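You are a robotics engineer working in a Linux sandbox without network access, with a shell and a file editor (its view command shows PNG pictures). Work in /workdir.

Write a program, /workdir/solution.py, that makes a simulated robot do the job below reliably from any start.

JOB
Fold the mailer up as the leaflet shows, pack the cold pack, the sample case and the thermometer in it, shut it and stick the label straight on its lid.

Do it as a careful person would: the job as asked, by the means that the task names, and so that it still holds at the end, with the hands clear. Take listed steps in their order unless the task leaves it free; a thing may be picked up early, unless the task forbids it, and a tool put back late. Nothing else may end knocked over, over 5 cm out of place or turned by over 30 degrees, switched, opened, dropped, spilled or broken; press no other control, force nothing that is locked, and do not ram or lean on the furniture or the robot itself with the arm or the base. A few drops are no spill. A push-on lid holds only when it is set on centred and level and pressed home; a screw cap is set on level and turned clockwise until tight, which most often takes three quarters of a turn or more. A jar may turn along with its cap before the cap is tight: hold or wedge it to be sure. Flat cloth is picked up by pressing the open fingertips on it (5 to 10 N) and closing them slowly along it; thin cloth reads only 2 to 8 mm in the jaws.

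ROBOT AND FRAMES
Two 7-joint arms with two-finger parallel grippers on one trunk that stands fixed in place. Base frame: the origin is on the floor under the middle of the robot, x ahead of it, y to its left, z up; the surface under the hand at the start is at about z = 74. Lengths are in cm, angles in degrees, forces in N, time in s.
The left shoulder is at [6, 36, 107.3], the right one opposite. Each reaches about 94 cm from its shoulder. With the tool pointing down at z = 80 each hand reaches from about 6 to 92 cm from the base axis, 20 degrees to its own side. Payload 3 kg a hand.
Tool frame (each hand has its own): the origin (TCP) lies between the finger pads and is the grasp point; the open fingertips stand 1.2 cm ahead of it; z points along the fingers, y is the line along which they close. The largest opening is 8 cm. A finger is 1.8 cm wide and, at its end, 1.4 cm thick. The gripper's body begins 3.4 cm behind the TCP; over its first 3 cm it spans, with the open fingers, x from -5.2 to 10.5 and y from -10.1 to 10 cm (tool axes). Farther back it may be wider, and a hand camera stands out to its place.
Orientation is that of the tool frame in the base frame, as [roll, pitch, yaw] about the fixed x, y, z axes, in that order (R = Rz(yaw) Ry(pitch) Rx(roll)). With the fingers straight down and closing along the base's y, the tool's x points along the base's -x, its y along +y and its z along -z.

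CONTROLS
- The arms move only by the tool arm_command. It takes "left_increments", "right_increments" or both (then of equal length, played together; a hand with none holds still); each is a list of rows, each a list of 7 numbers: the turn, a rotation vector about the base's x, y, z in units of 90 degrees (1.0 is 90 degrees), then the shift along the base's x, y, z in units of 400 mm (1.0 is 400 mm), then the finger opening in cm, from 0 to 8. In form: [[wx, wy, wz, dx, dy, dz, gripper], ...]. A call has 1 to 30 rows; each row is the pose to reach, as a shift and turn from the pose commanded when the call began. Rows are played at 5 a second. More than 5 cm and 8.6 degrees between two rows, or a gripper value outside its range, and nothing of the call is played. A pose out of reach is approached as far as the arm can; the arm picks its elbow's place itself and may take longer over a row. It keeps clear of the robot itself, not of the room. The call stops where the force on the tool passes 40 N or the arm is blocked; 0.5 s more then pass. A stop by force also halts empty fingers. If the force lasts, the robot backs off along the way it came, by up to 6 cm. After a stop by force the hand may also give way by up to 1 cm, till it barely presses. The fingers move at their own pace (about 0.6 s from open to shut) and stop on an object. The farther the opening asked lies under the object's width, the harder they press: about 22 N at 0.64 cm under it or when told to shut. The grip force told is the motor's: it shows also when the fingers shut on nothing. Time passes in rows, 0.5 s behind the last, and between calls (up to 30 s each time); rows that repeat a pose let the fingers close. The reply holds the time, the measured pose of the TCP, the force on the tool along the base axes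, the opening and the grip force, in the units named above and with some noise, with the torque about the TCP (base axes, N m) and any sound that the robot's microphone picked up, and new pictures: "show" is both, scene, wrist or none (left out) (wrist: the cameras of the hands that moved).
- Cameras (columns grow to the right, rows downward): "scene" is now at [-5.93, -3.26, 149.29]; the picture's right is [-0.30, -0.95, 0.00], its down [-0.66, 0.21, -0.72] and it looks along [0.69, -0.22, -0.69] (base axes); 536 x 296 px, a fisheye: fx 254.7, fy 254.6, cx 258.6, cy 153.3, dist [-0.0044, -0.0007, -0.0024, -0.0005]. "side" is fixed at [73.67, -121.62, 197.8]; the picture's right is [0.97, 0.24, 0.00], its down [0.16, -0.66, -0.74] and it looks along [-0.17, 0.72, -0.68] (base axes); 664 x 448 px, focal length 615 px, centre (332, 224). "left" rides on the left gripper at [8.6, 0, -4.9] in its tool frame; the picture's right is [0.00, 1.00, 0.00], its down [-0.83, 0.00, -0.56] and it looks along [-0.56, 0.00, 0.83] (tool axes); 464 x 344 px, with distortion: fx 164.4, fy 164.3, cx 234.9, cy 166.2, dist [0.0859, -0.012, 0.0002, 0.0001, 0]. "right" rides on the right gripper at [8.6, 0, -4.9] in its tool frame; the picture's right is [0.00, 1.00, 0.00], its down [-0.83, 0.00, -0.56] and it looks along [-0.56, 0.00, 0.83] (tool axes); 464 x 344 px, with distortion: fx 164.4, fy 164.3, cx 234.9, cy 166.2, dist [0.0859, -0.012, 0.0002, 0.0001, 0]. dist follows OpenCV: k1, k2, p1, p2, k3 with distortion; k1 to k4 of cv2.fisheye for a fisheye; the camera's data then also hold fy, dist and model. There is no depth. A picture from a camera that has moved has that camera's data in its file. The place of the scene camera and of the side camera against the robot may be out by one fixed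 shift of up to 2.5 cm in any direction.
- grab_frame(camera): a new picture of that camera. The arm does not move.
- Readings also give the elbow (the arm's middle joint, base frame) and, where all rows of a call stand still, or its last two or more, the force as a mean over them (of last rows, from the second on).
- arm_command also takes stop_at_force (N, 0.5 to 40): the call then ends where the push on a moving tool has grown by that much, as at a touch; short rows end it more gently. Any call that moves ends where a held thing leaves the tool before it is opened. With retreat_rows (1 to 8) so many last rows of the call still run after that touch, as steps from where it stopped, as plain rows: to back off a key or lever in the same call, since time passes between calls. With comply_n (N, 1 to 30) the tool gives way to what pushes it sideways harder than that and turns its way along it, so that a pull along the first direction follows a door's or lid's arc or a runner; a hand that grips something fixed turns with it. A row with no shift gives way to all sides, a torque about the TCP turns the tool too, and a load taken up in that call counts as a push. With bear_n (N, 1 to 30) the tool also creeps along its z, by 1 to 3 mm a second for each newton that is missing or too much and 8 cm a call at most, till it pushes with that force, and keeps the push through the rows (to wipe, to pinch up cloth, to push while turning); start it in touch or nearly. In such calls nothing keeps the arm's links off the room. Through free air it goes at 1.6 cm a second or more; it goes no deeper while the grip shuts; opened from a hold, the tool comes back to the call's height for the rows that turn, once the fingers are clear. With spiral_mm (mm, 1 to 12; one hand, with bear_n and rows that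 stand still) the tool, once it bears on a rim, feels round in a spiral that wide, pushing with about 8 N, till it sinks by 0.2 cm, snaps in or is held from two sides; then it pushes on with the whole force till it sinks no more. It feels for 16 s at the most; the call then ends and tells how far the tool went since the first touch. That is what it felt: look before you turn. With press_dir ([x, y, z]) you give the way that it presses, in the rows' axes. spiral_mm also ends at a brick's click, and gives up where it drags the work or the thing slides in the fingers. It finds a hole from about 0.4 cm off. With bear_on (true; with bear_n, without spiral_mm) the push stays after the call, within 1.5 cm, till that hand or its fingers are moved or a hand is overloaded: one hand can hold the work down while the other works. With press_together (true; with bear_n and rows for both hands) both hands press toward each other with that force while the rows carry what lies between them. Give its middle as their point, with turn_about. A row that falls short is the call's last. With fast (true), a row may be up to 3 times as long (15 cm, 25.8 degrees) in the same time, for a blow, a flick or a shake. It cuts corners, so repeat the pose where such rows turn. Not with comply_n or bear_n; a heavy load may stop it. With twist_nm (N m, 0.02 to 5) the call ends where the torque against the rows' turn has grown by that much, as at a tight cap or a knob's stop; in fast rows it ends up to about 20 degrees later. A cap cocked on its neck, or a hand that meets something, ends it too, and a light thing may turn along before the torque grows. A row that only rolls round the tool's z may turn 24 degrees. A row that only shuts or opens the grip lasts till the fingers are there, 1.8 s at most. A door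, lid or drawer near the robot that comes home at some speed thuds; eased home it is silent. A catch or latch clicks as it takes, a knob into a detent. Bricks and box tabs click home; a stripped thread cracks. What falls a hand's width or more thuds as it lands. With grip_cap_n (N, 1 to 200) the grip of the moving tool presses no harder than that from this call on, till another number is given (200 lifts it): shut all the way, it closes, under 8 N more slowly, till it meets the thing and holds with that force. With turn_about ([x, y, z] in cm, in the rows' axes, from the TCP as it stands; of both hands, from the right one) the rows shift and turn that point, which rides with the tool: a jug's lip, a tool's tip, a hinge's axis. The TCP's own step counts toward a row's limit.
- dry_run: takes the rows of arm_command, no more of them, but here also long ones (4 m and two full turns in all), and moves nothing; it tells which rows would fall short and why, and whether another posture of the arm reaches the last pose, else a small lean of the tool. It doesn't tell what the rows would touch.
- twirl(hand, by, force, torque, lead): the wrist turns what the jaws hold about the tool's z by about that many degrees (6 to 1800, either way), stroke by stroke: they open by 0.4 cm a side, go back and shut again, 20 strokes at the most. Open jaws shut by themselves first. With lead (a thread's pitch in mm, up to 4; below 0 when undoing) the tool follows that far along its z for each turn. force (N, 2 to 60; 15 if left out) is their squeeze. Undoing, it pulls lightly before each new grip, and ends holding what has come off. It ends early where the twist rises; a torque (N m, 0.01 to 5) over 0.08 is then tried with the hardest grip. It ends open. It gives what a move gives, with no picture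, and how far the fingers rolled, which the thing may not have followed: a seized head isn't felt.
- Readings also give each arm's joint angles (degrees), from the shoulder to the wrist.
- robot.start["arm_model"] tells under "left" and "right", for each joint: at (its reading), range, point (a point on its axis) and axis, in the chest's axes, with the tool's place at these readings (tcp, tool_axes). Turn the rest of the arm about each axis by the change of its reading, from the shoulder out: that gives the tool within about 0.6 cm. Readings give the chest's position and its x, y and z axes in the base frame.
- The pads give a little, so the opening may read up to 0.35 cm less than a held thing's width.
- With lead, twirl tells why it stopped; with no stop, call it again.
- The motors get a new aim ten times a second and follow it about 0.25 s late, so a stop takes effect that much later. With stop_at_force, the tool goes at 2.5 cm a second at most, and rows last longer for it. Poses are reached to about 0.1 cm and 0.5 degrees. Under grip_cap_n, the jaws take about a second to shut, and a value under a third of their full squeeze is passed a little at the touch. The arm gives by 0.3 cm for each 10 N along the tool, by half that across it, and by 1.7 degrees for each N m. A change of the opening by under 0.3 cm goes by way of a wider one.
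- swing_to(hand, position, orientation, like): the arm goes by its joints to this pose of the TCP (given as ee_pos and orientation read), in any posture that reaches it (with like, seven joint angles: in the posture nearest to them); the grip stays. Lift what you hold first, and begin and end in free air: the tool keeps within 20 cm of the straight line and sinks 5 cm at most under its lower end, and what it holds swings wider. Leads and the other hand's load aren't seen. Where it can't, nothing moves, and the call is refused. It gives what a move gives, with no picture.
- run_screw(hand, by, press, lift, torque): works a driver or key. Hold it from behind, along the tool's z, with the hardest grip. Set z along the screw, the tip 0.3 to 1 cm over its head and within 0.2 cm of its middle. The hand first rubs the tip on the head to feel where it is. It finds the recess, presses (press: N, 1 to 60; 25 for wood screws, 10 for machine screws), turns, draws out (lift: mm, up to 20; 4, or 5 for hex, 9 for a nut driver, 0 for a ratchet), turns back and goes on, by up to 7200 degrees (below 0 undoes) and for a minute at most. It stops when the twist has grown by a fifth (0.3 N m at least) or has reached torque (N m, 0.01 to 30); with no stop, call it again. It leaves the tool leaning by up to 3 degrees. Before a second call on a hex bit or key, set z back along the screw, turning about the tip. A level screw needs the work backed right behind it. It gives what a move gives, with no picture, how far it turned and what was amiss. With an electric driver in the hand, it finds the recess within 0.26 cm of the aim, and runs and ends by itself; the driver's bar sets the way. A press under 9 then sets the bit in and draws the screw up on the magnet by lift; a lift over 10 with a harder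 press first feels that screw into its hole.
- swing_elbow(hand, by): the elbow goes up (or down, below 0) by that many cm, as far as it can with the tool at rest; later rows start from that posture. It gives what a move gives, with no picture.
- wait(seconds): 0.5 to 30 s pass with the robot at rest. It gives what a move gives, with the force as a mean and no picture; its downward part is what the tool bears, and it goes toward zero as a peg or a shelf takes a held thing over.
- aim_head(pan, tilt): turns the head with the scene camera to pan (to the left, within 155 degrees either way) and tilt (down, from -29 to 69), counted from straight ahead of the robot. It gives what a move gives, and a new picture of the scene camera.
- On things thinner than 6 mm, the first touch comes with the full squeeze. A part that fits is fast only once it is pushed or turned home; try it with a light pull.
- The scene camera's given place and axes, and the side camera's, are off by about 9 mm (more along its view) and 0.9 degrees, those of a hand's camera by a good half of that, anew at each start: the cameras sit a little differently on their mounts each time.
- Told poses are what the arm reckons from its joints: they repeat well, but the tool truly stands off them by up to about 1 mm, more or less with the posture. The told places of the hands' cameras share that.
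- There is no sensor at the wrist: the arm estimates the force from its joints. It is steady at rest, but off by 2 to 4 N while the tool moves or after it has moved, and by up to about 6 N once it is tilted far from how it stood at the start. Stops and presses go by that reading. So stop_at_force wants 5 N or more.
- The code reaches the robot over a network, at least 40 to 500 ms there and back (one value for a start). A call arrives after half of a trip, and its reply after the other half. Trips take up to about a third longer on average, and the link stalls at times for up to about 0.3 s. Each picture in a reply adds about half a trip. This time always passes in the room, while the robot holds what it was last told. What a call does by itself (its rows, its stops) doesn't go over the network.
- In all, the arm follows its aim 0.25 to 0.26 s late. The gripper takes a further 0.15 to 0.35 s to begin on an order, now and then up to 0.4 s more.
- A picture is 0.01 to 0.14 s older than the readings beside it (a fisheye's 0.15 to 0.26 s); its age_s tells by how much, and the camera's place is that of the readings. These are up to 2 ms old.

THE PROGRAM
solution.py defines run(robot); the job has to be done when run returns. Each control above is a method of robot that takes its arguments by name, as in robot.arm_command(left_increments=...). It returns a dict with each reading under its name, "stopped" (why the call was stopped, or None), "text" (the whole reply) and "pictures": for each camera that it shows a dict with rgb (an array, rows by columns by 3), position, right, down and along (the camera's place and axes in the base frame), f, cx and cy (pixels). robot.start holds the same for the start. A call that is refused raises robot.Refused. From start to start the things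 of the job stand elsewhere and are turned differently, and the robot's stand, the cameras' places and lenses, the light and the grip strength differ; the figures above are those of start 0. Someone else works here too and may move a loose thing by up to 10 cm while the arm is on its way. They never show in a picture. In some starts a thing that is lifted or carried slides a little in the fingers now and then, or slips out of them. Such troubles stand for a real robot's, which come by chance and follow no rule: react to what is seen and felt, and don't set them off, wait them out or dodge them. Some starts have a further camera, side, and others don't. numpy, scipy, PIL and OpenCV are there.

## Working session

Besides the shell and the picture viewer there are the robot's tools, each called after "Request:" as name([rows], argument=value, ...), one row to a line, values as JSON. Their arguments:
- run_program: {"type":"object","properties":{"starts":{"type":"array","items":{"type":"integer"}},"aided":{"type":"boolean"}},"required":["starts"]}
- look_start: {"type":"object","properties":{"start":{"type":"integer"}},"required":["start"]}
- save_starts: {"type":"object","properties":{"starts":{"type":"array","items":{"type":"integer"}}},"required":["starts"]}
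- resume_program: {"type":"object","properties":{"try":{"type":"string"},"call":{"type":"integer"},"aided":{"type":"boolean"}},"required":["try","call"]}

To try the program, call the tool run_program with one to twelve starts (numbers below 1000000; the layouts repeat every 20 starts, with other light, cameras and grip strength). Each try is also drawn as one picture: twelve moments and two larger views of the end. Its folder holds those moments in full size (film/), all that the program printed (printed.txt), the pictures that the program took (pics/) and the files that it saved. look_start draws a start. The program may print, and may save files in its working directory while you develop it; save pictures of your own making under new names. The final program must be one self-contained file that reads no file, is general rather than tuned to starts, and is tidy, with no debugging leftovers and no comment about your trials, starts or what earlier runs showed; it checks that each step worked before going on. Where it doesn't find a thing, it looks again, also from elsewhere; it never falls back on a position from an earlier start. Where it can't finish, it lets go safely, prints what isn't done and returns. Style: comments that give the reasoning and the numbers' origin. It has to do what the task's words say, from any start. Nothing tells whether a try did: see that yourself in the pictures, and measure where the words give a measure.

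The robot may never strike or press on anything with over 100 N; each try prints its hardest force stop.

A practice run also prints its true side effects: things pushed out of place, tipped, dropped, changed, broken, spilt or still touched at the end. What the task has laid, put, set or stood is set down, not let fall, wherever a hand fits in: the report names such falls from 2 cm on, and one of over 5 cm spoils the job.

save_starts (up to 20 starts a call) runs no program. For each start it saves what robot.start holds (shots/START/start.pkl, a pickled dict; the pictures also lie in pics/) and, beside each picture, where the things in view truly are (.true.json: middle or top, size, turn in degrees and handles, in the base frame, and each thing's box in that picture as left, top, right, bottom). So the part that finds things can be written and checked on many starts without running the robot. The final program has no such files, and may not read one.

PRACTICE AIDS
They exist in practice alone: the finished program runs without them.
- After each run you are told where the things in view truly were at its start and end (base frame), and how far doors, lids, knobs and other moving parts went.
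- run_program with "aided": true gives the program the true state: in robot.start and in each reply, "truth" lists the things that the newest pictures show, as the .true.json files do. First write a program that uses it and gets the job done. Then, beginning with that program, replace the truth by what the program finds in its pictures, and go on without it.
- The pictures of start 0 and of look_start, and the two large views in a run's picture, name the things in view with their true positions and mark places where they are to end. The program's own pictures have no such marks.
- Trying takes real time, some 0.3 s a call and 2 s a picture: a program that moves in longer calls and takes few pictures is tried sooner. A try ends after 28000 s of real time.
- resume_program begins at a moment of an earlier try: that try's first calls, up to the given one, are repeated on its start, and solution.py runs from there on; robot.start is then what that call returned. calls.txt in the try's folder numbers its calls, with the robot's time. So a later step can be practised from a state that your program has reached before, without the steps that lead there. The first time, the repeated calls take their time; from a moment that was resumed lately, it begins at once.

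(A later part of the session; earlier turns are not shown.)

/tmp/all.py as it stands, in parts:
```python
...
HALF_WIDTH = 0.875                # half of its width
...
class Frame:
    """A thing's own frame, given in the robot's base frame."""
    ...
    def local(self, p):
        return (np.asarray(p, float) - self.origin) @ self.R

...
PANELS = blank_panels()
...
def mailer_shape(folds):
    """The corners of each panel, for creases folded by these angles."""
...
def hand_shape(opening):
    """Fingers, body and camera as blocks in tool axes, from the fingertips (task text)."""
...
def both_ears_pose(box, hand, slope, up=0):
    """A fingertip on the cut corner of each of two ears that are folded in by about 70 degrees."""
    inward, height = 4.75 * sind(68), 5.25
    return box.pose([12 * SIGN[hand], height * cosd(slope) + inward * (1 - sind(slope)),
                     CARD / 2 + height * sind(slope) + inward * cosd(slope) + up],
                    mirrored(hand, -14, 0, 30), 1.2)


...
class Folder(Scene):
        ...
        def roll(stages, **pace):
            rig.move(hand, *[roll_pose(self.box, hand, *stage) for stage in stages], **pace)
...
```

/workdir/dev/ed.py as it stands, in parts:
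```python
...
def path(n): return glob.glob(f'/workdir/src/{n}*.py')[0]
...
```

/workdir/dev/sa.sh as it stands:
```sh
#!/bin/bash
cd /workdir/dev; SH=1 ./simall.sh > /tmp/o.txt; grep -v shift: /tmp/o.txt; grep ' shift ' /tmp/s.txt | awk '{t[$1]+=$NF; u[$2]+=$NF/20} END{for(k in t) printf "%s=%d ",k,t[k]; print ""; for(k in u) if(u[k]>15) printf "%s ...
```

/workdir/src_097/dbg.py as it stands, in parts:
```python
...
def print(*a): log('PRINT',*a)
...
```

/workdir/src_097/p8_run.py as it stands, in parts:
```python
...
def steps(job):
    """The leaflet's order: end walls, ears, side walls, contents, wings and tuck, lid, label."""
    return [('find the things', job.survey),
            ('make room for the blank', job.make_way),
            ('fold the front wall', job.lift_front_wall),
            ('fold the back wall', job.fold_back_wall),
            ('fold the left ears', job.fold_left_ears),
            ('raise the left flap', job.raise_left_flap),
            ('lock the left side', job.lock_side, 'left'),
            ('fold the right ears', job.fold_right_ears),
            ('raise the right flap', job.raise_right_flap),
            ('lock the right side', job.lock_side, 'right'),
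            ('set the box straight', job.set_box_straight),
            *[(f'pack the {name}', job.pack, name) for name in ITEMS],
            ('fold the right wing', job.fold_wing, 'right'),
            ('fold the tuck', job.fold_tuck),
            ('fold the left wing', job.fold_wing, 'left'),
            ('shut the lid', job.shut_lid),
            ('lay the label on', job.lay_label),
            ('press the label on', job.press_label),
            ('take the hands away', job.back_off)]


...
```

```bash
cd /workdir && python3 - <<'E'
import sys; sys.path.insert(0,'/workdir/dev')
from off import *
box=Frame(0,0,0)
for du,dz in ((0,0),(-0.25,0.14),(-0.5,0.28)):
 print('== du',du)
 for slope,up in ((58,0.3),(75,0.1),(90,-0.05)):
  p=both_ears_pose(box,'right',slope,up); tip=box.local(p.tip)+[du,0,dz]
  def first_touch(wall,ear):
    last=None
    for a in np.arange(45,100,0.5):
        P=mailer_shape({wall:a,f'right {wall} ear':ear})[list(PANELS).index(f'right {wall} ear')]
        pts=np.concatenate([np.concatenate(np.linspace(Q,np.roll(Q,1,0),50)) for Q in (P[:5],P[5:],(P[:5]+P[5:])/2)])
        l=(pts-tip)@p.R
        ins=(abs(l[:,0])<HALF_WIDTH)&(abs(abs(l[:,1])-1.3)<0.7)&(l[:,2]<0)
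        if ins.any(): last=(a,l[ins].mean(0))
    return last
  W=mailer_shape({'back':slope+1})[list(PANELS).index('right wing')]; n=len(W)//2
  pts=np.concatenate([np.concatenate(np.linspace(Q,np.roll(Q,1,0),30)) for Q in (W[:n],W[n:])]); l=(pts-tip)@p.R
  print(' slope',slope,'wing gap',[round(np.maximum(b.min(0)-l,l-b.max(0)).max(1).min(),2) for b in hand_shape(1.2)[:2]])
  for wall in (('back',) if slope<80 else ('back','front')):
    print('  ',wall,*[f'{e}:'+(lambda r: 'miss' if r is None else f'{r[0]:.0f}@{r[1][0]:.1f}')(first_touch(wall,e)) for e in range(57,82,3)])
E
```

```text
== du 0
 slope 58 wing gap [np.float64(-0.08), np.float64(0.09)]
   back 57:58@0.9 60:58@0.8 63:58@0.8 66:56@0.4 69:53@0.0 72:50@-0.4 75:miss 78:miss 81:miss
 slope 75 wing gap [np.float64(0.13), np.float64(-1.38)]
   back 57:77@0.8 60:75@0.6 63:74@0.2 66:72@0.1 69:70@-0.1 72:68@-0.4 75:65@-0.8 78:miss 81:miss
 slope 90 wing gap [np.float64(0.49), np.float64(-1.75)]
   back 57:93@0.7 60:92@0.4 63:90@0.0 66:90@-0.3 69:88@-0.6 72:86@-0.9 75:82@-0.9 78:miss 81:miss
   front 57:miss 60:93@0.9 63:92@0.8 66:90@0.6 69:88@0.4 72:85@0.2 75:82@-0.0 78:80@-0.3 81:77@-0.6
== du -0.25
 slope 58 wing gap [np.float64(-0.22), np.float64(0.13)]
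   back 57:56@0.8 60:57@0.9 63:57@0.9 66:56@0.7 69:54@0.3 72:50@-0.1 75:miss 78:miss 81:miss
 slope 75 wing gap [np.float64(-0.09), np.float64(-1.53)]
   back 57:75@0.8 60:75@0.8 63:74@0.7 66:72@0.4 69:70@0.1 72:68@-0.2 75:66@-0.4 78:63@-0.8 81:miss
 slope 90 wing gap [np.float64(0.21), np.float64(-1.93)]
   back 57:92@0.7 60:92@0.7 63:90@0.4 66:89@0.0 69:87@-0.2 72:85@-0.5 75:84@-0.9 78:79@-0.8 81:miss
   front 57:miss 60:miss 63:90@0.8 66:90@0.8 69:88@0.7 72:85@0.5 75:82@0.2 78:80@-0.0 81:77@-0.3
== du -0.5
 slope 58 wing gap [np.float64(-0.36), np.float64(0.17)]
   back 57:miss 60:miss 63:55@0.9 66:55@0.8 69:54@0.6 72:50@0.2 75:miss 78:miss 81:miss
 slope 75 wing gap [np.float64(-0.32), np.float64(-1.69)]
   back 57:miss 60:74@0.8 63:74@0.8 66:72@0.7 69:70@0.4 72:68@0.1 75:66@-0.2 78:63@-0.5 81:miss
 slope 90 wing gap [np.float64(-0.07), np.float64(-2.09)]
   back 57:miss 60:90@0.8 63:90@0.8 66:88@0.4 69:86@0.1 72:85@-0.2 75:83@-0.5 78:81@-0.8 81:miss
   front 57:miss 60:miss 63:miss 66:miss 69:87@0.8 72:86@0.7 75:83@0.5 78:80@0.2 81:78@-0.1
```

```bash
cd /workdir && cp solution_097.py solution.py && md5sum solution.py && ls src && wc -l src/*.py solution.py && cat dev/fin.sh && cat dev/mk.py
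```

```text
be022d2af1ed7c209ef4c7b1a8ec76d2  solution.py
am.py
dbg.py
p0_geo.py
p1_model.py
p2_vision.py
p3_rig.py
p4_scene.py
p5_poses.py
p6_fold.py
p7_pack.py
p8_run.py
x.py
x1.py
x2.py
     1 src/am.py
   103 src/dbg.py
   116 src/p0_geo.py
    86 src/p1_model.py
   197 src/p2_vision.py
   370 src/p3_rig.py
   274 src/p4_scene.py
   124 src/p5_poses.py
   404 src/p6_fold.py
   413 src/p7_pack.py
    77 src/p8_run.py
    21 src/x.py
    35 src/x1.py
    19 src/x2.py
  2061 solution.py
  4301 total
#!/bin/bash
cd /workdir/src; cat p[0-8]*.py > ../solution.py; python3 -c "compile(open('/workdir/solution.py').read(),'s','exec')" && md5sum ../solution.py
#!/usr/bin/env python3
"""mk.py [last_step] [state file]: dev build"""
import os,sys,glob,base64,re
last=int(sys.argv[1]) if len(sys.argv)>1 else 99; res=None; first=0
if len(sys.argv)>2:
    f=sorted(glob.glob(sys.argv[2]))[0]; res=base64.b64encode(open(f,'rb').read()).decode(); first,call=map(int,re.search(r'state(\d+)_(\d+)',f).groups()); print('resume',f,'call',call)
src=''.join(open(f).read() for f in sorted(glob.glob('/workdir/src/p[0-9]*.py'))+['/workdir/src/am.py','/workdir/src/dbg.py']+['/workdir/src/x.py']*bool(os.environ.get('X')))
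open('/workdir/solution.py','w').write(src+f'TRIES={os.environ.get("T",1)}; FIRST={first}; LAST_STEP={last}; RESUME={res!r}\n')
compile(src,'s','exec')
```

```bash
cd /workdir && grep -n "def " src/p*.py | head -200; diff -r src src_097 | head
```

```text
src/p0_geo.py:39:def sind(a):
src/p0_geo.py:43:def cosd(a):
src/p0_geo.py:47:def unit(a):
src/p0_geo.py:51:def wrap(a, period=360):
src/p0_geo.py:55:def rot(axis, angle):
src/p0_geo.py:61:def turn_between(a, b):
src/p0_geo.py:66:def axes(camera, toward=0.0, lean=0.0):
src/p0_geo.py:71:def mirrored(hand, camera, toward=0.0, lean=0.0):
src/p0_geo.py:78:def raised(pose, by):
src/p0_geo.py:82:def low_corner(R):
src/p0_geo.py:90:    def __init__(self, x, y, yaw, z=TABLE_Z):
src/p0_geo.py:95:    def place(self):
src/p0_geo.py:98:    def point(self, p):
src/p0_geo.py:101:    def local(self, p):
src/p0_geo.py:104:    def pose(self, tip, R, grip=0.0):
src/p0_geo.py:107:    def hinged(self, v, angle, z=0.0):
src/p1_model.py:15:def rect(u0, u1, v0, v1):
src/p1_model.py:23:def blank_panels():
src/p1_model.py:48:def slab(outline, height):
src/p1_model.py:52:def rim(corners):
src/p1_model.py:60:def mailer_shape(folds):
src/p1_model.py:70:def block_shape(size):
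src/p1_model.py:74:def hand_shape(opening):
src/p1_model.py:76:    def block(x0, x1, y0, y1, near, far):
src/p2_vision.py:8:def ramp(x, zero, one):
src/p2_vision.py:12:def sample(image, pixels):
src/p2_vision.py:17:def fill(size, parts):
src/p2_vision.py:28:    def __init__(self, picture, hand, rig):
src/p2_vision.py:46:    def set_mount(self, mount):
src/p2_vision.py:52:    def tints(self):
src/p2_vision.py:57:    def set_cast(self, cast):
src/p2_vision.py:81:    def depth(self, points):
src/p2_vision.py:84:    def project(self, points):
src/p2_vision.py:88:    def pixels(self, shape, frame=None):
src/p2_vision.py:94:    def cover(self, material, shape, frame):
src/p2_vision.py:99:    def outline(self, parts):
src/p2_vision.py:119:    def edges(self, points, normals, material, reach):
src/p2_vision.py:137:def on_outline(corners, spots):
src/p2_vision.py:142:def fit_outline(views, material, draw, guess, spread, reaches=(9, 6, 4, 3)):
src/p2_vision.py:163:        def misses(values):
src/p2_vision.py:168:        def cost(values):   # Cauchy's loss on the edges, since some of them are false ones
src/p2_vision.py:177:def search(view, material, shape, places, z=TABLE_Z, step=2.0):
src/p2_vision.py:179:    def score(place):
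src/p2_vision.py:182:    def climb(place):
src/p2_vision.py:194:def around(place, reach, step, turns):
src/p3_rig.py:11:def cut_up(ways, step=4.0, turn=8.0):
src/p3_rig.py:30:    def __init__(self, hand, start):
src/p3_rig.py:36:    def forward(self, joints):
src/p3_rig.py:48:    def line(self, joints):
src/p3_rig.py:56:    def solve(self, joints, pose):
src/p3_rig.py:67:    def elbow_way(self, joints, sign, count):
src/p3_rig.py:78:    def postures(self, pose):
src/p3_rig.py:87:    def strain(self, joints, other):
src/p3_rig.py:98:    def relief(self, joints, other, worth):
src/p3_rig.py:111:    def follow(self, joints, pose, other):
src/p3_rig.py:122:    def forecast(self, joints, poses, other):
src/p3_rig.py:137:    def __init__(self, robot):
src/p3_rig.py:146:    def pose(self, hand):
src/p3_rig.py:150:    def opening(self, hand):
src/p3_rig.py:153:    def force(self, hand):
src/p3_rig.py:156:    def joints(self, hand):
src/p3_rig.py:159:    def line(self, hand):
src/p3_rig.py:162:    def shape(self):
src/p3_rig.py:171:    def posture(self, hand, pose, *then):
src/p3_rig.py:182:    def sync(self, *hands):
src/p3_rig.py:187:    def play(self, rows, **options):
src/p3_rig.py:202:    def easy_rows(self, rows, worth):
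src/p3_rig.py:229:    def together(self, ways, step=4.0, turn=8.0, rest=0):
src/p3_rig.py:255:    def distance(self, row):
src/p3_rig.py:260:    def move(self, hand, *poses, **pace):
src/p3_rig.py:263:    def shift(self, hand, by, **pace):
src/p3_rig.py:266:    def travel(self, hand, pose):
src/p3_rig.py:275:    def rise(self, hand, height):
src/p3_rig.py:282:    def draw_back(self, hand, by):
src/p3_rig.py:285:    def grip(self, hand, opening):
src/p3_rig.py:289:    def squeeze(self, hand, force, opening=0):
src/p3_rig.py:293:    def touch(self, hand, depth, force=5, step=0.08):
src/p3_rig.py:302:    def trim(self, hand, pose):
src/p3_rig.py:310:    def press(self, hand, pose, force, doubt=0):
src/p3_rig.py:319:    def swing(self, hand, pose, *then):
src/p3_rig.py:327:    def go_by_joints(self, hand, pose, joints):
src/p3_rig.py:344:    def home(self, hand):
src/p3_rig.py:351:    def look(self, hand):
src/p3_rig.py:355:    def look_at(self, hand, target, azimuth, pitch, distance):
src/p4_scene.py:23:def from_above(views, material, height=0):
src/p4_scene.py:33:def peak(image, width):
src/p4_scene.py:40:def distance_to(points, frame, rects):
src/p4_scene.py:47:def footprint(size):
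src/p4_scene.py:51:def apart(a, b, period=360):
src/p4_scene.py:56:def facing(yaw):
src/p4_scene.py:61:def best_matches(inside, round_it, rects):
src/p4_scene.py:72:def fit_block(view, material, size, frame, reach=0):
src/p4_scene.py:87:    def __init__(self, rig):
src/p4_scene.py:97:    def find_blank(self, hand):
src/p4_scene.py:106:    def balance_colours(self, view):
src/p4_scene.py:115:    def calibrate(self, overview):
src/p4_scene.py:123:        def draw(values):
src/p4_scene.py:134:    def survey(self):
src/p4_scene.py:155:    def table_top(self, margin):
src/p4_scene.py:161:    def fit_item(self, name, size, view, where):
src/p4_scene.py:170:    def spot_item(self, name, view, where=True):
src/p4_scene.py:183:    def room_for(self, name, points=GRID):
src/p4_scene.py:188:    def find_item(self, name):
src/p4_scene.py:200:    def find_label(self, views):
src/p4_scene.py:211:    def see_label(self):
src/p4_scene.py:221:    def fit_box(self, view, place, unsure, beyond=20):
src/p4_scene.py:230:        def draw(values):
src/p4_scene.py:235:    def see_box(self, view, *unsure):
src/p4_scene.py:251:    def crowding(self, place, rects):
src/p4_scene.py:260:    def roomy(self, place, rects, reach):
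src/p4_scene.py:264:    def way(self, start, step):
src/p5_poses.py:7:def front_pose(box, u, angle, grip=0, height=3.55):
src/p5_poses.py:13:def side_pose(box, hand, grip=0, back=0):
src/p5_poses.py:29:def ear_pose(box, hand, wall, slope, angle, gap=0, out=0, up=0):
src/p5_poses.py:48:def both_ears_pose(box, hand, slope, up=0):
src/p5_poses.py:56:def flap_point(outer, inner, along):
src/p5_poses.py:62:def scoop_pose(box, hand, outer, inner, out=0, up=0, v=-4.5, overlap=1.7):
src/p5_poses.py:69:def roll_pose(box, hand, outer, inner, lean, along, out=0, up=0):
src/p5_poses.py:92:def lid_edge_pose(box, hand, u, v, grip):
src/p5_poses.py:98:def wing_pose(box, hand, angle, gap=0, out=0):
src/p5_poses.py:107:def tuck_point(lid, tuck, along, off=0):
src/p5_poses.py:112:def tuck_pinch_pose(box, lid, tuck, grip=0, along=1.7):
src/p5_poses.py:116:def tuck_push_pose(box, lid, tuck, gap=0):
src/p6_fold.py:14:    def __init__(self, rig):
src/p6_fold.py:19:    def watch(self, hand, *unsure):
src/p6_fold.py:33:    def check(self, hand, **least):
src/p6_fold.py:41:    def approach(self, hand, hover):
src/p6_fold.py:52:    def pinch(self, hand, pose, thickness):
src/p6_fold.py:61:    def take_front(self, hand, u):
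src/p6_fold.py:69:        def at(*args):
src/p6_fold.py:92:    def let_go(self):
src/p6_fold.py:102:    def tilt_front(self, angle):
src/p6_fold.py:106:    def carry(self, places):
src/p6_fold.py:118:    def hold_for(self, hand, step, from_middle=7):
src/p6_fold.py:127:    def drag_blank(self):
src/p6_fold.py:143:    def lift_front_wall(self):
src/p6_fold.py:157:        def finger(v, z):   # as it rises, it leans away from the other hand
src/p6_fold.py:160:        def stroke(first, last, z, push):
src/p6_fold.py:204:    def swing_floor(self):
src/p6_fold.py:221:    def fold_back_wall(self):
src/p6_fold.py:239:    def fold_ears(self, hand, peaks, upright=False):
src/p6_fold.py:246:            def at(*args):
src/p6_fold.py:268:    def scoop_flap(self, hand, front):
src/p6_fold.py:272:        def tipped(*angles):
src/p6_fold.py:276:        def at(*args, **kwargs):
src/p6_fold.py:289:    def roll_flap(self, hand, state):
src/p6_fold.py:293:        def roll(stages, **pace):
src/p6_fold.py:317:    def flap_state(self, hand):
src/p6_fold.py:325:    def seat_tabs(self, hand, clicks):
src/p6_fold.py:329:        def rock(most, z):   # leaning outward, the jaws lift the tabs over the floor
src/p6_fold.py:335:        def lower(height, grip=0, step=0.1):
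src/p6_fold.py:360:    def fold_left_ears(self):
src/p6_fold.py:364:    def raise_left_flap(self):
src/p6_fold.py:368:    def stand_walls_up(self):
src/p6_fold.py:382:    def fold_right_ears(self):
src/p6_fold.py:386:    def raise_right_flap(self):
src/p6_fold.py:390:    def lock_side(self, hand):
src/p6_fold.py:402:    def set_box_straight(self):
src/p7_pack.py:19:    def __init__(self, rig):
src/p7_pack.py:24:    def cramped(self, name, pose):
src/p7_pack.py:37:    def easiest(self, name, poses, stroke=0):
src/p7_pack.py:39:        def strain(pose):
src/p7_pack.py:45:    def grasps(self, name):
src/p7_pack.py:49:    def free_spot(self, name, room, dragged=False):
src/p7_pack.py:64:    def gate(self, pose, height):
src/p7_pack.py:68:    def reach_item(self, name, pose, stroke=0):
src/p7_pack.py:72:        def come_over():
src/p7_pack.py:85:    def leave_table(self, height):
src/p7_pack.py:91:    def draw_out(self, name):
src/p7_pack.py:107:    def pick(self, name):
src/p7_pack.py:125:    def feel_item(self, name):
src/p7_pack.py:133:    def release(self, by):
src/p7_pack.py:137:    def put_back(self):
src/p7_pack.py:150:    def clearance(self):
src/p7_pack.py:158:    def make_way(self):
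src/p7_pack.py:175:    def look_inside(self):
src/p7_pack.py:181:    def in_box(self, name, width):
src/p7_pack.py:190:    def pack(self, name):
src/p7_pack.py:216:    def take_side(self, hand):
src/p7_pack.py:227:    def fold_wing(self, hand):
src/p7_pack.py:242:    def fold_tuck(self):
src/p7_pack.py:256:    def shut_lid(self):
src/p7_pack.py:267:        def steer(*stages):   # a lid that is partly down already is taken from where it is
src/p7_pack.py:272:        def backstop(u, v, z):   # the right hand keeps the box from sliding away under that push
src/p7_pack.py:298:    def __init__(self, rig):
src/p7_pack.py:302:    def label_pose(self, frame, v, z, grip=0):
src/p7_pack.py:308:    def label_place(self):
src/p7_pack.py:312:    def peel_label(self):
src/p7_pack.py:317:        def astride(back, grip, up=0):
src/p7_pack.py:320:        def way_in():
src/p7_pack.py:324:        def strain(turn):   # the fingers come from the left corner: the arm can't get straight before the feeder
src/p7_pack.py:337:    def holds_label(self):
src/p7_pack.py:340:    def inspect(self, hover):
src/p7_pack.py:346:            def draw(values):
src/p7_pack.py:358:    def stick_label(self):
src/p7_pack.py:374:    def lay_label(self):
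src/p7_pack.py:389:    def press_label(self):
src/p7_pack.py:403:    def see_stuck_label(self):
src/p8_run.py:11:    def attempt(self, name, step, *args):
src/p8_run.py:22:    def back_off(self):
diff -r src/x.py src_097/x.py
2,21c2,13
< def run(robot):
<     job=Job(Rig(robot)); rig=job.rig
<     rig.mount={h:np.zeros(6) for h in HANDS}
<     rig.aim={h:rig.pose(h) for h in HANDS}
<     job.box=Frame(*job.roomy(WORK_PLACE,ROOM['left roll'],22))
<     rig.aim['right']=both_ears_pose(job.box,'right',90,-0.5); rig.aim['left']=rig.aim['left']._replace(grip=8)
<     def tell(tag):
<         log(tag,*[f"{h} {fm(rig.pose(h).tip,2)} f {fm(rig.force(h),0)} o{rig.opening(h)}" for h in HANDS],'aim',fm(rig.aim['left'].tip,2))
```

```bash
cd /workdir && sed -n 1,60p src/p6_fold.py && echo ... && sed -n 236,404p src/p6_fold.py
```

```text
# ------------------------------------------------------------------------------------- folding
# Measured on the card: a crease bent to some angle springs back to 0.58 * (angle - 14), so each
# panel is bent well past where it has to stay. The mailer weighs 2 N and a crease takes about
# 5 N, so one hand always holds the mailer while the other one folds.

FRONT_PEAK = 122   # bent farther, the pinching hand's body would meet the floor


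class Folder(Scene):
    """Turns the flat blank into an open box."""

    def __init__(self, rig):
        super().__init__(rig)
        self.holder = None   # the hand that pinches the mailer
        self.held_at = None  # u of that pinch on the front wall

    def watch(self, hand, *unsure):
        """Looks at the mailer from above that hand's side; if that is no good, from elsewhere."""
        s, held = SIGN[hand], self.box
        for azimuth, pitch, distance in ((115, -15, 36), (100, -5, 42), (140, -5, 42)):
            view = self.rig.look_at(hand, self.box.point([0, 2, 4]) - 3 * s * Y, -s * azimuth, pitch, distance)
            if self.see_box(view, *unsure):
                break
        else:
            raise Failed('the mailer is not clearly in sight')
        if self.holder:   # a pinch places it more exactly than a picture does
            if apart(held, self.box) > 1.2:
                raise Failed('the mailer has slipped in the fingers')
            self.box = held

    def check(self, hand, **least):
        """Makes sure that creases have kept at least these angles."""
        least = {name.replace('_', ' '): angle for name, angle in least.items()}
        self.watch(hand, *least)
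        for name, angle in least.items():
            if self.folds[name] < angle:
                raise Failed(f'the {name} panel stands at {self.folds[name]:.0f} degrees only')

    def approach(self, hand, hover):
        """Brings a hand to hover(box); the other camera checks that the mailer is still there."""
        self.watch(OTHER[hand])
        for _ in range(3):
            box = self.box
            self.rig.travel(hand, hover(box))
            self.watch(OTHER[hand])
            if apart(box, self.box) < 1.5:
                return self.box
        raise Failed('the mailer does not lie still')

    def pinch(self, hand, pose, thickness):
        """Shuts the jaws on a wall; the other hand lets go only once the opening proves the hold."""
        self.rig.grip(hand, 0)
        self.rig.move(hand, pose, step=0.3)
        if abs(self.rig.opening(hand) - thickness) > 0.15:
            raise Failed(f'the fingers hold {self.rig.opening(hand)} cm, not the wall')
        self.let_go()
        self.holder = hand

...
        for angle in (100, FRONT_PEAK, 100, 75):   # the front wall was bent back on the way: crease it again
            self.tilt_front(angle)

    def fold_ears(self, hand, peaks, upright=False):
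        """Bends both ears of one side in; 130 degrees leave them at 68, and 170 at 88."""
        self.tilt_front(90 if upright else 75)
        caught = False
        for wall, peak_angle in zip(('front', 'back'), peaks):
            name, slope = f'{hand} {wall} ear', 88 if upright else min(self.folds[wall], 75)

            def at(*args):
                return ear_pose(self.box, hand, wall, slope, *args)
            if upright:
                way_in = [at(55, 0.5, 6, 9), at(55, 0.5, 4, 4), at(55, 0.5)]
            elif wall == 'back':   # from the side, under the leaning lid
                way_in = [at(0, 1, 7, 11), at(0, 1.3, 5, 5), at(0, 1.3, 2.5, 0.6), at(0, 1.3, 0, 0.4)]
            else:
                way_in = [at(0, 1, 0, 11), at(0, 1)]
            end = 75 if upright else 60
            push = [at(angle) for angle in np.linspace(55 * upright, peak_angle, 18)]
            way_out = [*map(at, np.linspace(peak_angle - 10, end, 7)), at(end, 0, 3, 2), at(end, 0, 7, 8)]
            self.rig.move(hand, *way_in)
            free = self.rig.force(hand)
            self.rig.move(hand, *push, step=1)
            caught |= np.linalg.norm((self.rig.force(hand) - free)[:2]) > 7   # an ear takes 2 N
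            self.rig.move(hand, *way_out)
            self.folds[name] = 0.58 * (peak_angle - 14)
        self.rig.travel(hand, self.box.pose([24 * SIGN[hand], -2, 18], mirrored(hand, -40), 8))
        if caught:
            raise Failed('the hand has caught on the card')
        self.check(hand, **{f'{hand}_{wall}_ear': self.folds[name] - 12 for wall in ('front', 'back')})

    def scoop_flap(self, hand, front):
        """The holder tips the mailer back, a finger gets under the side flap and creases it up."""
        rig, box, holder = self.rig, self.box, self.holder

        def tipped(*angles):
            return [front_pose(box.hinged(HALF_DEPTH, -a), self.held_at, front, 0, 3.6 if a else 3.5)
                    for a in angles]

        def at(*args, **kwargs):
            return scoop_pose(box, hand, *args, **kwargs)
        self.tilt_front(front)
        rig.move(hand, at(0, 0, 2.6, 14))
        rig.move(holder, *tipped(7, 14, 21))
        rig.move(hand, at(0, 0, 2.6, 6, -3.8), at(0, 0, 1, 3.3, -3.8), at(0, 0, -0.1, 3.3, -3.8), step=1.5)
        rig.together({holder: tipped(14, 7, 0), hand: [at(13, 17, v=-4.2), at(13, 20), at(13, 24)]}, step=0.7)
        rig.move(hand, *[at(*slopes, overlap=2.2) for slopes in
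                         ((25, 45), (40, 65), (55, 85), (72, 108), (86, 125))], step=1)
        rig.move(hand, at(60, 90), at(45, 60), at(35, 40), at(35, 40, 3), at(35, 40, 3, 7))
        self.folds.update({f'{hand} outer': 35, f'{hand} top': 5})
        self.check(hand, **{f'{hand}_outer': 24})

    def roll_flap(self, hand, state):
        """Rolls the inner wall over the ears and works it down till its tabs click home."""
        rig, both_tabs = self.rig, self.rig.clicks + 2

        def roll(stages, **pace):
            rig.move(hand, *[roll_pose(self.box, hand, *stage) for stage in stages], **pace)
        stages = ROLL[state]
        roll(stages[:2])
        roll(stages[2:], step=0.6, turn=3)
        if not self.holder:   # pushed past upright, the end walls would get under the side's top
            rig.shift(OTHER[hand], 0.45 * Z, step=0.15)
        try:
            roll([stage for stage in ROLL_DOWN if stage[1] > stages[-1][1]], step=0.6, turn=3)
            self.seat_tabs(hand, both_tabs)
        finally:
            rig.squeeze(hand, FULL_GRIP, 3)
            if rig.clicks < both_tabs:   # a loose flap wedges itself in the jaws: lead it back out
                self.folds.update({f'{hand} outer': 70, f'{hand} top': 55, f'{hand} inner': 85})
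                roll(ROLL_DOWN[:1:-1] + ROLL['sprung'][::-1], step=1, turn=4)
        if rig.clicks < both_tabs:
            raise Failed(f'the tabs of the {hand} wall have not clicked')
        self.locked.update({f'{hand} outer': 90, f'{hand} top': 81, f'{hand} inner': 99, 'back': 86,
                            'front': 86, f'{hand} front ear': 90, f'{hand} back ear': 90})
        self.folds.update(self.locked)
        rig.touch(hand, 3, 28)   # the tabs click as they enter their slots: the hand's body seats them fully
        rig.rise(hand, 12)
        self.watch(hand)

    def flap_state(self, hand):
        """A side flap is just raised or, after a roll that failed, has sprung back or is stuck on the ears."""
        if self.folds[hand + ' top'] > 30:
            self.watch(hand, hand + ' outer', hand + ' inner', 'back', 'front')
        if self.folds[hand + ' top'] + self.folds[hand + ' inner'] < 58:
            return 'raised'
        return 'sprung' if self.folds[hand + ' outer'] < 72 else 'stuck'

    def seat_tabs(self, hand, clicks):
        """Pinches both walls of a side together and presses on their top, till so many clicks."""
        rig, box, s = self.rig, self.box, SIGN[hand]

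        def rock(most, z):   # leaning outward, the jaws lift the tabs over the floor
            for lean in (most / 2, most, most / 2, 0):
                if rig.clicks < clicks:
                    rig.move(hand, box.pose([(10.45 - rig.opening(hand) / 2) * s, 0, z + 0.1],
                                            mirrored(hand, -90, 0, lean)), turn=1, rest=1)

        def lower(height, grip=0, step=0.1):
            if rig.clicks < clicks:
                with suppress(Failed):   # a knock is no reason to let the wall spring open
                    rig.move(hand, box.pose([9.97 * s, 0, height], axes(-90), grip), step=step)
        z = box.local(rig.pose(hand).tip)[2]
        rig.move(hand, box.pose([9.3 * s, 0, z], axes(-90), 2.3), rest=3)
        if not self.holder:   # the ears are caught now
            rig.draw_back(OTHER[hand], 12)
        rig.move(hand, box.pose([9.5 * s, 0, z], axes(-90)), rest=3)
        rock(8, z)
        for lean, squeeze in ((8, 6), (12, 4), (12, 9), (15, 6), (15, 4)):
            if rig.clicks >= clicks:
                return
            rig.squeeze(hand, FULL_GRIP, 1.3)
            lower(2.35, 1.3, 0.2)   # the hand's body meets the wall's top at 2.2
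            for _ in range(2):
                if rig.grip(hand, 0) > 0.935:   # with the tabs over their slots, it reads 0.9
                    rock(lean, 2.35)
            lower(1.9)
            rig.squeeze(hand, squeeze)   # squeezed much harder, the inner wall can't slide down the ears
            for height in (1.6, 1.35, 1.1, 0.85):
                if rig.force(hand)[2] < 27:
                    lower(height)
            lower(2.35, 0, 0.3)

    def fold_left_ears(self):
        self.hold_for('right', 'left flap')
        self.fold_ears('left', (170, 170))

    def raise_left_flap(self):
        self.hold_for('right', 'left flap')
        self.scoop_flap('left', 80)

    def stand_walls_up(self):
        """The left flap only goes over the ears with both walls upright: the right hand keeps them so."""
        self.hold_for('left', 'right ears')
        self.fold_ears('right', (139, 130))   # part of the way in, where it can push on both corners
        self.hold_for('left', 'left roll')
        self.tilt_front(90)
        rig, box, slope = self.rig, self.box, self.folds['back']
        rig.move('right', *[both_ears_pose(box, 'right', slope, up) for up in (9, 0.8)], rest=2)
        rig.move('right', *[both_ears_pose(box, 'right', a, -0.1) for a in (slope, 70, 78, 84, 89)], step=0.25)
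        rig.move('right', both_ears_pose(box, 'right', 90, -0.5), step=0.1)
        self.folds['back'] = 90
        self.let_go()
        self.check('left', back=80, front=78, left_outer=28)

    def fold_right_ears(self):
        self.hold_for('left', 'right flap')
        self.fold_ears('right', (171, 171), upright=True)

    def raise_right_flap(self):
        self.hold_for('left', 'right flap')
        self.scoop_flap('right', 90)

    def lock_side(self, hand):
        """The left side is locked first. It then keeps the end walls upright for the right one."""
        if hand + ' inner' in self.locked:
            return
        state = self.flap_state(hand)
        if hand == 'right':
            self.hold_for('left', 'right flap')
            self.tilt_front(88)
        elif state != 'stuck':
            self.stand_walls_up()
        self.roll_flap(hand, state)

    def set_box_straight(self):
        self.hold_for('left', 'box')
        self.let_go()
```

```bash
cd /workdir && sed -n 1,92p src/p5_poses.py && cat src/p8_run.py && cat src/dbg.py | head -110
```

```text
# ------------------------------------------------------------------ where the hands meet the card
# Fingertips and card grip each other too well to slide, so each pose follows one spot of a panel
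# round its crease. The hands' turns and leans keep their wide bodies off the lid and each other.

def front_pose(box, u, angle, grip=0, height=3.55):
    """Pinching the front wall; near an end the hand leans outward, to make room for the other one."""
    return box.pose([u, -HALF_DEPTH - height * cosd(angle), CARD / 2 + height * sind(angle)],
                    rot(X, 90 - angle) @ mirrored('right' if u > 0 else 'left', 0, 0, 1.5 * abs(u) - 2.5), grip)


def side_pose(box, hand, grip=0, back=0):
    """Pinching a locked side wall, ahead of where the lid's wing comes down."""
    R = axes(-90, -90, 10)
    return box.pose([9.97 * SIGN[hand], -3.6, 4.4] - back * R[:, 2], R, grip)


# (wall, is it upright): the opening, then rows of the ear's angle and the hand's axes there.
# Opened wide, one finger pushes while the hand's body stays away from the lid.
EAR_HANDS = {
    ('front', False): (0, [(0, -20, -27, 27), (40, -20, -17, 24), (90, -20, 0, 16), (130, -20, 0, 12)]),
    ('back', False): (8, [(0, -47, -33, 30), (40, -66, -32, 27), (90, -100, -22, 22), (130, -102, -50, 13),
                          (170, -102, -70, 15)]),
    ('front', True): (8, [(40, -70, -10, 14), (90, -75, 0, 12), (130, -85, 20, 10), (170, -85, 50, 12)]),
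    ('back', True): (8, [(40, -56, -38, 24), (90, -68, -50, 26), (130, -80, -68, 25), (170, -102, -78, 24)])}


def ear_pose(box, hand, wall, slope, angle, gap=0, out=0, up=0):
    """A finger behind an ear, 4.6 cm from its crease, on a wall that stands at this slope."""
    s, end, upright = SIGN[hand], 1 if wall == 'back' else -1, slope > 80
    grip, table = EAR_HANDS[wall, upright]
    angles, *columns = zip(*table)
    R = mirrored(hand, *(np.interp(angle, angles, column) for column in columns))
    height = 3.55
    if wall == 'back' and not upright:   # that wall leans far back, and gives way to the push
        slope -= np.interp(angle, [110, 170], [0, 9])
        height = np.interp(angle, [0, 40, 90], [4.7, 3.9, 3.5])
    inward = np.array([0, -end * sind(slope), cosd(slope)])
    normal, along = inward * cosd(angle) - s * X * sind(angle), s * X * cosd(angle) + inward * sind(angle)
    half = FINGER / 2 if grip else FINGER
    stand_off = (slab(rect(-HALF_WIDTH, HALF_WIDTH, -half, half), -1.7) @ R.T @ normal).max()
    crease = [(10 + out) * s, end * (HALF_DEPTH + height * cosd(slope)), CARD / 2 + up + height * sind(slope)]
    finger = crease + 4.6 * along - (stand_off + CARD / 2 + gap) * normal
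    return box.pose(finger - s * (grip / 2 + FINGER - half) * R[:, 1], R, grip)


def both_ears_pose(box, hand, slope, up=0):
    """A fingertip on the cut corner of each of two ears that are folded in by about 70 degrees."""
    inward, height = 4.75 * sind(68), 5.25
    return box.pose([12 * SIGN[hand], height * cosd(slope) + inward * (1 - sind(slope)),
                     CARD / 2 + height * sind(slope) + inward * cosd(slope) + up],
                    mirrored(hand, -14, 0, 30), 1.2)


def flap_point(outer, inner, along):
    """(u, z) on the outside of a side's inner wall, with its two walls at these slopes."""
    crease = [10.3, CARD / 2] + 6.33 * unit(outer) + 0.67 * unit((outer + inner) / 2)
    return crease + along * unit(inner) + CARD / 2 * unit(inner - 90)


def scoop_pose(box, hand, outer, inner, out=0, up=0, v=-4.5, overlap=1.7):
    """The end of a side flap lying on the pad of the lower finger of a leaning, open hand."""
    lean = 35
    u, z = flap_point(outer, inner, 6.3) - overlap * unit(max(inner, 90 - lean)) - 4 * unit(-lean)
    return box.pose([(u + out) * SIGN[hand], v, z + up], mirrored(hand, -90, 0, lean), 8)


def roll_pose(box, hand, outer, inner, lean, along, out=0, up=0):
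    """One finger rolls the inner wall over; from half way on the other one backs the outer wall."""
    over = flap_point(outer, inner, along - FINGER)
    grip = 4 if inner < 160 else (CARD / 2 + ([10.3, CARD / 2] - over) @ unit(outer - 90)) / sind(outer + lean)
    if inner < 90 - lean:      # the flap's end lies on the finger's back
        pad = flap_point(outer, inner, 6.2) - (6.2 - along) * unit(90 - lean) + FINGER * unit(-lean)
    elif inner < 180 - lean:   # the tip's outer edge pushes
        pad = flap_point(outer, inner, along) + FINGER * unit(-lean)
    else:                      # its inner edge pushes
        pad = over
    u, z = pad + grip / 2 * unit(-lean)
    return box.pose([(u + out) * SIGN[hand], 0, z + up], mirrored(hand, -90, 0, lean), grip)


# Stages for roll_pose(): two to get to a flap in each state, and some to get it over the ears; then down.
ROLL = {'raised': [(40, 45, 25, 4.8, 3, 7), (40, 45, 25, 4.8, 2), (45, 65, 30, 4.8), (55, 90, 35, 4.4),
                   (75, 120, 35, 4.4), (88, 145, 35, 4.4)],
        'sprung': [(36, 160, 38, 7, 6, 8), (36, 160, 38, 7, 0.5, 0.6), (45, 160, 38, 6), (70, 180, 35, 4.4)],
        'stuck': [(80, 190, 20, 6, 3, 9), (80, 190, 20, 6, 0.5, 1.5), (85, 200, 20, 5.5)]}
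ROLL_DOWN = [(90, 165, 35, 4.4), (90, 180, 35, 4.4), (90, 200, 28, 4.4), (90, 215, 12, 5), (90, 225, 4, 5.5),
             (90, 238, 0, 5.7)]


def lid_edge_pose(box, hand, u, v, grip):


# ------------------------------------------------------------------------------------- the job

TRIES = 5   # for each step: a slip or a thing that someone has moved costs one, and may come again


class Job(Labeller):
    """Runs the steps, and clears the hands after one that failed."""

    def attempt(self, name, step, *args):
        """Tells whether a step got done. Each step looks before it begins, so it can be repeated."""
        for _ in range(TRIES):
            try:
                step(*args)
                return True
            except (Failed, self.rig.robot.Refused) as why:
                print(f'A try to {name} failed: {why}.')
                self.back_off()
        return False

    def back_off(self):
        """Takes both hands off whatever they touch and parks them, as far as that can be done."""
        rig = self.rig
        with suppress(Failed, rig.robot.Refused):
            self.put_back()
        # The upper hand is in the lower one's way, and the mailer is held till the other hand is out.
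        for hand in sorted(HANDS, key=lambda hand: (hand == self.holder, -rig.pose(hand).tip[2])):
            with suppress(Failed, rig.robot.Refused):
                rig.sync(hand)
                if hand == self.holder:
                    self.let_go()
                elif rig.aim[hand].tip[2] < TABLE_Z + 22:
                    if rig.opening(hand) > 0.15:   # thinner than card, it is the label or nothing
                        rig.grip(hand, min(8, rig.opening(hand) + 3))
                    rig.draw_back(hand, 7)
                rig.rise(hand, 22)
                rig.home(hand)

    def give_up(self):
        if self.holds_label():   # it only comes off the finger by being stuck down
            with suppress(Failed, self.rig.robot.Refused):
                self.stick_label()
            self.back_off()


def steps(job):
    """The leaflet's order: end walls, ears, side walls, contents, wings and tuck, lid, label."""
    return [('find the things', job.survey),
            ('make room for the blank', job.make_way),
            ('fold the front wall', job.lift_front_wall),
            ('fold the back wall', job.fold_back_wall),
            ('fold the left ears', job.fold_left_ears),
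            ('raise the left flap', job.raise_left_flap),
            ('lock the left side', job.lock_side, 'left'),
            ('fold the right ears', job.fold_right_ears),
            ('raise the right flap', job.raise_right_flap),
            ('lock the right side', job.lock_side, 'right'),
            ('set the box straight', job.set_box_straight),
            *[(f'pack the {name}', job.pack, name) for name in ITEMS],
            ('fold the right wing', job.fold_wing, 'right'),
            ('fold the tuck', job.fold_tuck),
            ('fold the left wing', job.fold_wing, 'left'),
            ('shut the lid', job.shut_lid),
            ('lay the label on', job.lay_label),
            ('press the label on', job.press_label),
            ('take the hands away', job.back_off)]


def run(robot):
    job = Job(Rig(robot))
    todo = steps(job)
    while todo and job.attempt(*todo[0]):
        del todo[0]
    if todo:
        job.give_up()
        print('Not done: ' + ', '.join(name for name, *_ in todo) + '.')


# ---- development only ----
import pickle, traceback, builtins, time, base64
def log(*a):
    with open('log.txt','a') as f: f.write(' '.join(map(str,a))+'\n')
def print(*a): log('PRINT',*a)
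def fm(a,n=1): return ','.join(f'{x:.{n}f}' for x in np.ravel(a))
TRUTH={}; NEW={}; COUNT=[0,0]; JOB=[]
def short(n): return ''.join(w[0] for w in n.split()).upper()
def tname(n):
    w=n.split()[-1]
    return 'mailer '+{'front':'front wall','back':'back wall','tuck':'tuck flap'}.get(n, n.replace('outer','outer wall').replace('inner','inner wall').replace('top','wall top').replace('wing','lid wing'))
class Spy:
    def __init__(s,r):
        s.r=r; s.start=dict(r.start); s.Refused=r.Refused; s.note(r.start)
        s.start.setdefault('arm_model',AM)
    def note(s,r):
        if r.get('truth'):
            NEW.clear(); NEW.update({t['name']:t for t in r['truth']}); TRUTH.update(NEW)
    def __getattr__(s,n):
        def f(**k):
            COUNT[1]+=1
            r=getattr(s.r,n)(**k); s.note(r)
            if n!='grab_frame':
                with open('moves.pkl','ab') as f: pickle.dump((n,k,{a:b for a,b in r.items() if a not in('pictures','truth')}),f)
                extra=[l for l in r['text'].split('\n') if not l.startswith(('clock','left_','right_','chest','head pan','left joints allow','right joints allow','stops so far','hardest press')) and 'as was asked' not in l]
                fr=[f for f in traceback.extract_stack() if f.name in vars(Packer) or f.name in vars(Labeller) or f.name in vars(Folder) or f.name in vars(Scene)]
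                at=' '.join(f'{f.name}:{f.lineno}' for f in fr[-2:])
                if extra: log('   TEXT',COUNT[1],at,' | '.join(extra)[:170])
                if r['left_elbow'][1]>41.5: log('   ELBOW',COUNT[1],at,fm(r['left_elbow'],0))
                F=[np.linalg.norm(r[h+'_contact_force']) for h in HANDS]
                with open('trace.txt','a') as f: f.write(f"{COUNT[1]} {at} "+' '.join(f"{h[0]}:{fm(r[h+'_ee_pos'],2)} f{fm(r[h+'_contact_force'],0)} o{r[h+'_opening']} q{fm(np.array(r[h+'_joint angles'])[2:],0)}" for h in HANDS)+'\n')
            return r
        return f
_init=Rig.__init__
Rig.__init__=lambda s,r:_init(s,Spy(r))
def state(j): return {**{k:(v.place().tolist()+[v.origin[2]] if isinstance(v,Frame) else v) for k,v in vars(j).items() if k not in('rig','items','picked_at')},'items':{n:f.place() for n,f in j.items.items()},'mount':j.rig.mount,'cast':j.rig.cast,'aim':{h:tuple(p) for h,p in j.rig.aim.items()},'count':list(COUNT)}
_sinit=Folder.__init__
def sinit(s,rig):
    _sinit(s,rig); JOB.append(s)
    if RESUME:
        d=pickle.loads(base64.b64decode(RESUME)); COUNT[:]=d.pop('count')
        rig.mount,rig.cast=d.pop('mount'),d.pop('cast'); rig.aim={h:Pose(*p) for h,p in d.pop('aim').items()}
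        s.items={n:Frame(*p) for n,p in d.pop('items').items()}; s.box=Frame(*d.pop('box')); s.label=Frame(*d.pop('label')); vars(s).update(d)
Folder.__init__=sinit
_look=Rig.look
def look(s,hand):
    NEW.clear(); v=_look(s,hand); COUNT[0]+=1
    r=dict(s.reading); r.update(truth=list(NEW.values()),mount=s.mount,cast=s.cast,hand=hand,state=state(JOB[0]),pictures={hand:r['pictures'][hand]})
    pickle.dump(r,open(f'k{COUNT[0]:03d}.pkl','wb'))
    return v
Rig.look=look
def err(F,n,period=360):
    if n not in NEW: return fm(F.place())
    t=NEW[n]; return fm(F.place(),0)+' err '+fm([*(F.origin[:2]-t['centre'][:2]),wrap(F.yaw-t['yaw'],period)])
_fit=Scene.fit_box; SH=[0]
def fit(s,*a):
    r=_fit(s,*a); SH[0]=max(SH[0],r[1]); return r
Scene.fit_box=fit
_see=Scene.see_box; LAST={}
def see(s,view,*unsure):
    SH[0]=0; ok=_see(s,view,*unsure); out=[]
    for n,a in s.folds.items():
        t=NEW.get(tname(n),{}).get('now')
        if n in unsure or (t is not None and (abs(t-LAST.get(n,0))>4)): out.append(f'{short(n)}={a:.0f}'+('' if t is None else f'/{t:.0f}')); LAST[n]=t or 0
    log(f'  k{COUNT[0]}{view.hand[0]} {SH[0]:.2f}',err(s.box,'mailer'),*out); return ok
Scene.see_box=see
_fb=fit_block
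def fit_block(view,m,*a):
    F,sh=_fb(view,m,*a); log(f'  k{COUNT[0]} {m} {sh:.2f}',err(F,'label' if m=='paper' else [n for n in ITEMS if ITEMS[n][1]==a[0][1]][0],180)); return F,sh
_ins=Labeller.inspect
def ins(s,h):
    r=_ins(s,h); log('  inspect',fm(r),NEW.get('label',{}).get('centre'),NEW.get('label',{}).get('yaw'),'hold',fm(s.hold)); return r
Labeller.inspect=ins
_fo=fit_outline
def fit_outline(v,m,*a):
    r=_fo(v,m,*a)
    if len(r[0])==4: log('  fit',fm(r[0]),round(r[1],2))
    return r
_steps=steps
def steps(job):
    def wrapped(i,name,step):
        def f(*a):
            log(f'== {i} {name} call {COUNT[1]} t={job.rig.reading["clock"]:.0f}')
            if i: pickle.dump(state(job),open(f'state{i}_{COUNT[1]}.pkl','wb'))
            try: step(*a)
            except Exception as e:
                log('FAIL',repr(e)[:200],*[f'{f.name}:{f.lineno}' for f in traceback.extract_tb(e.__traceback__)[1:]])
                for c in ('side','scene','left','right'):
                    try: cv2.imwrite(f'fail{COUNT[1]}_{c}.png',job.rig.robot.grab_frame(camera=c)['pictures'][c]['rgb'][:,:,::-1])
                    except Exception: pass
                log('  truth',*[f"{short(n)[1:]}={t['now']:.0f}" for n,t in sorted(TRUTH.items()) if abs(t.get('now',0))>2],TRUTH.get('mailer',{}).get('centre'),TRUTH.get('mailer',{}).get('yaw'))
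                raise
            if not i: log('  table',job.edge,job.leaflet,job.wall,job.leaflet_end,'label',fm(job.label.place()),'mount',fm(job.rig.mount['left']),fm(job.rig.mount['right']))
        return f
    return [(n,wrapped(i,n,s),*a) for i,(n,s,*a) in enumerate(_steps(job))][FIRST:LAST_STEP+1]
def peek(tag,cams=('side','scene'),pat=''):
    r=JOB[0].rig.robot; seen={}
    for c in cams:
        try: cv2.imwrite(f'peek{COUNT[1]}_{c}.png',r.grab_frame(camera=c)['pictures'][c]['rgb'][:,:,::-1]); seen.update(NEW)
        except Exception: pass
    log('  peek',COUNT[1],tag,*[f"{short(n)[1:]}={t['now']:.1f}" for n,t in sorted(seen.items()) if abs(t.get('now',0))>2 and pat in n],seen.get('mailer',{}).get('centre'))
```

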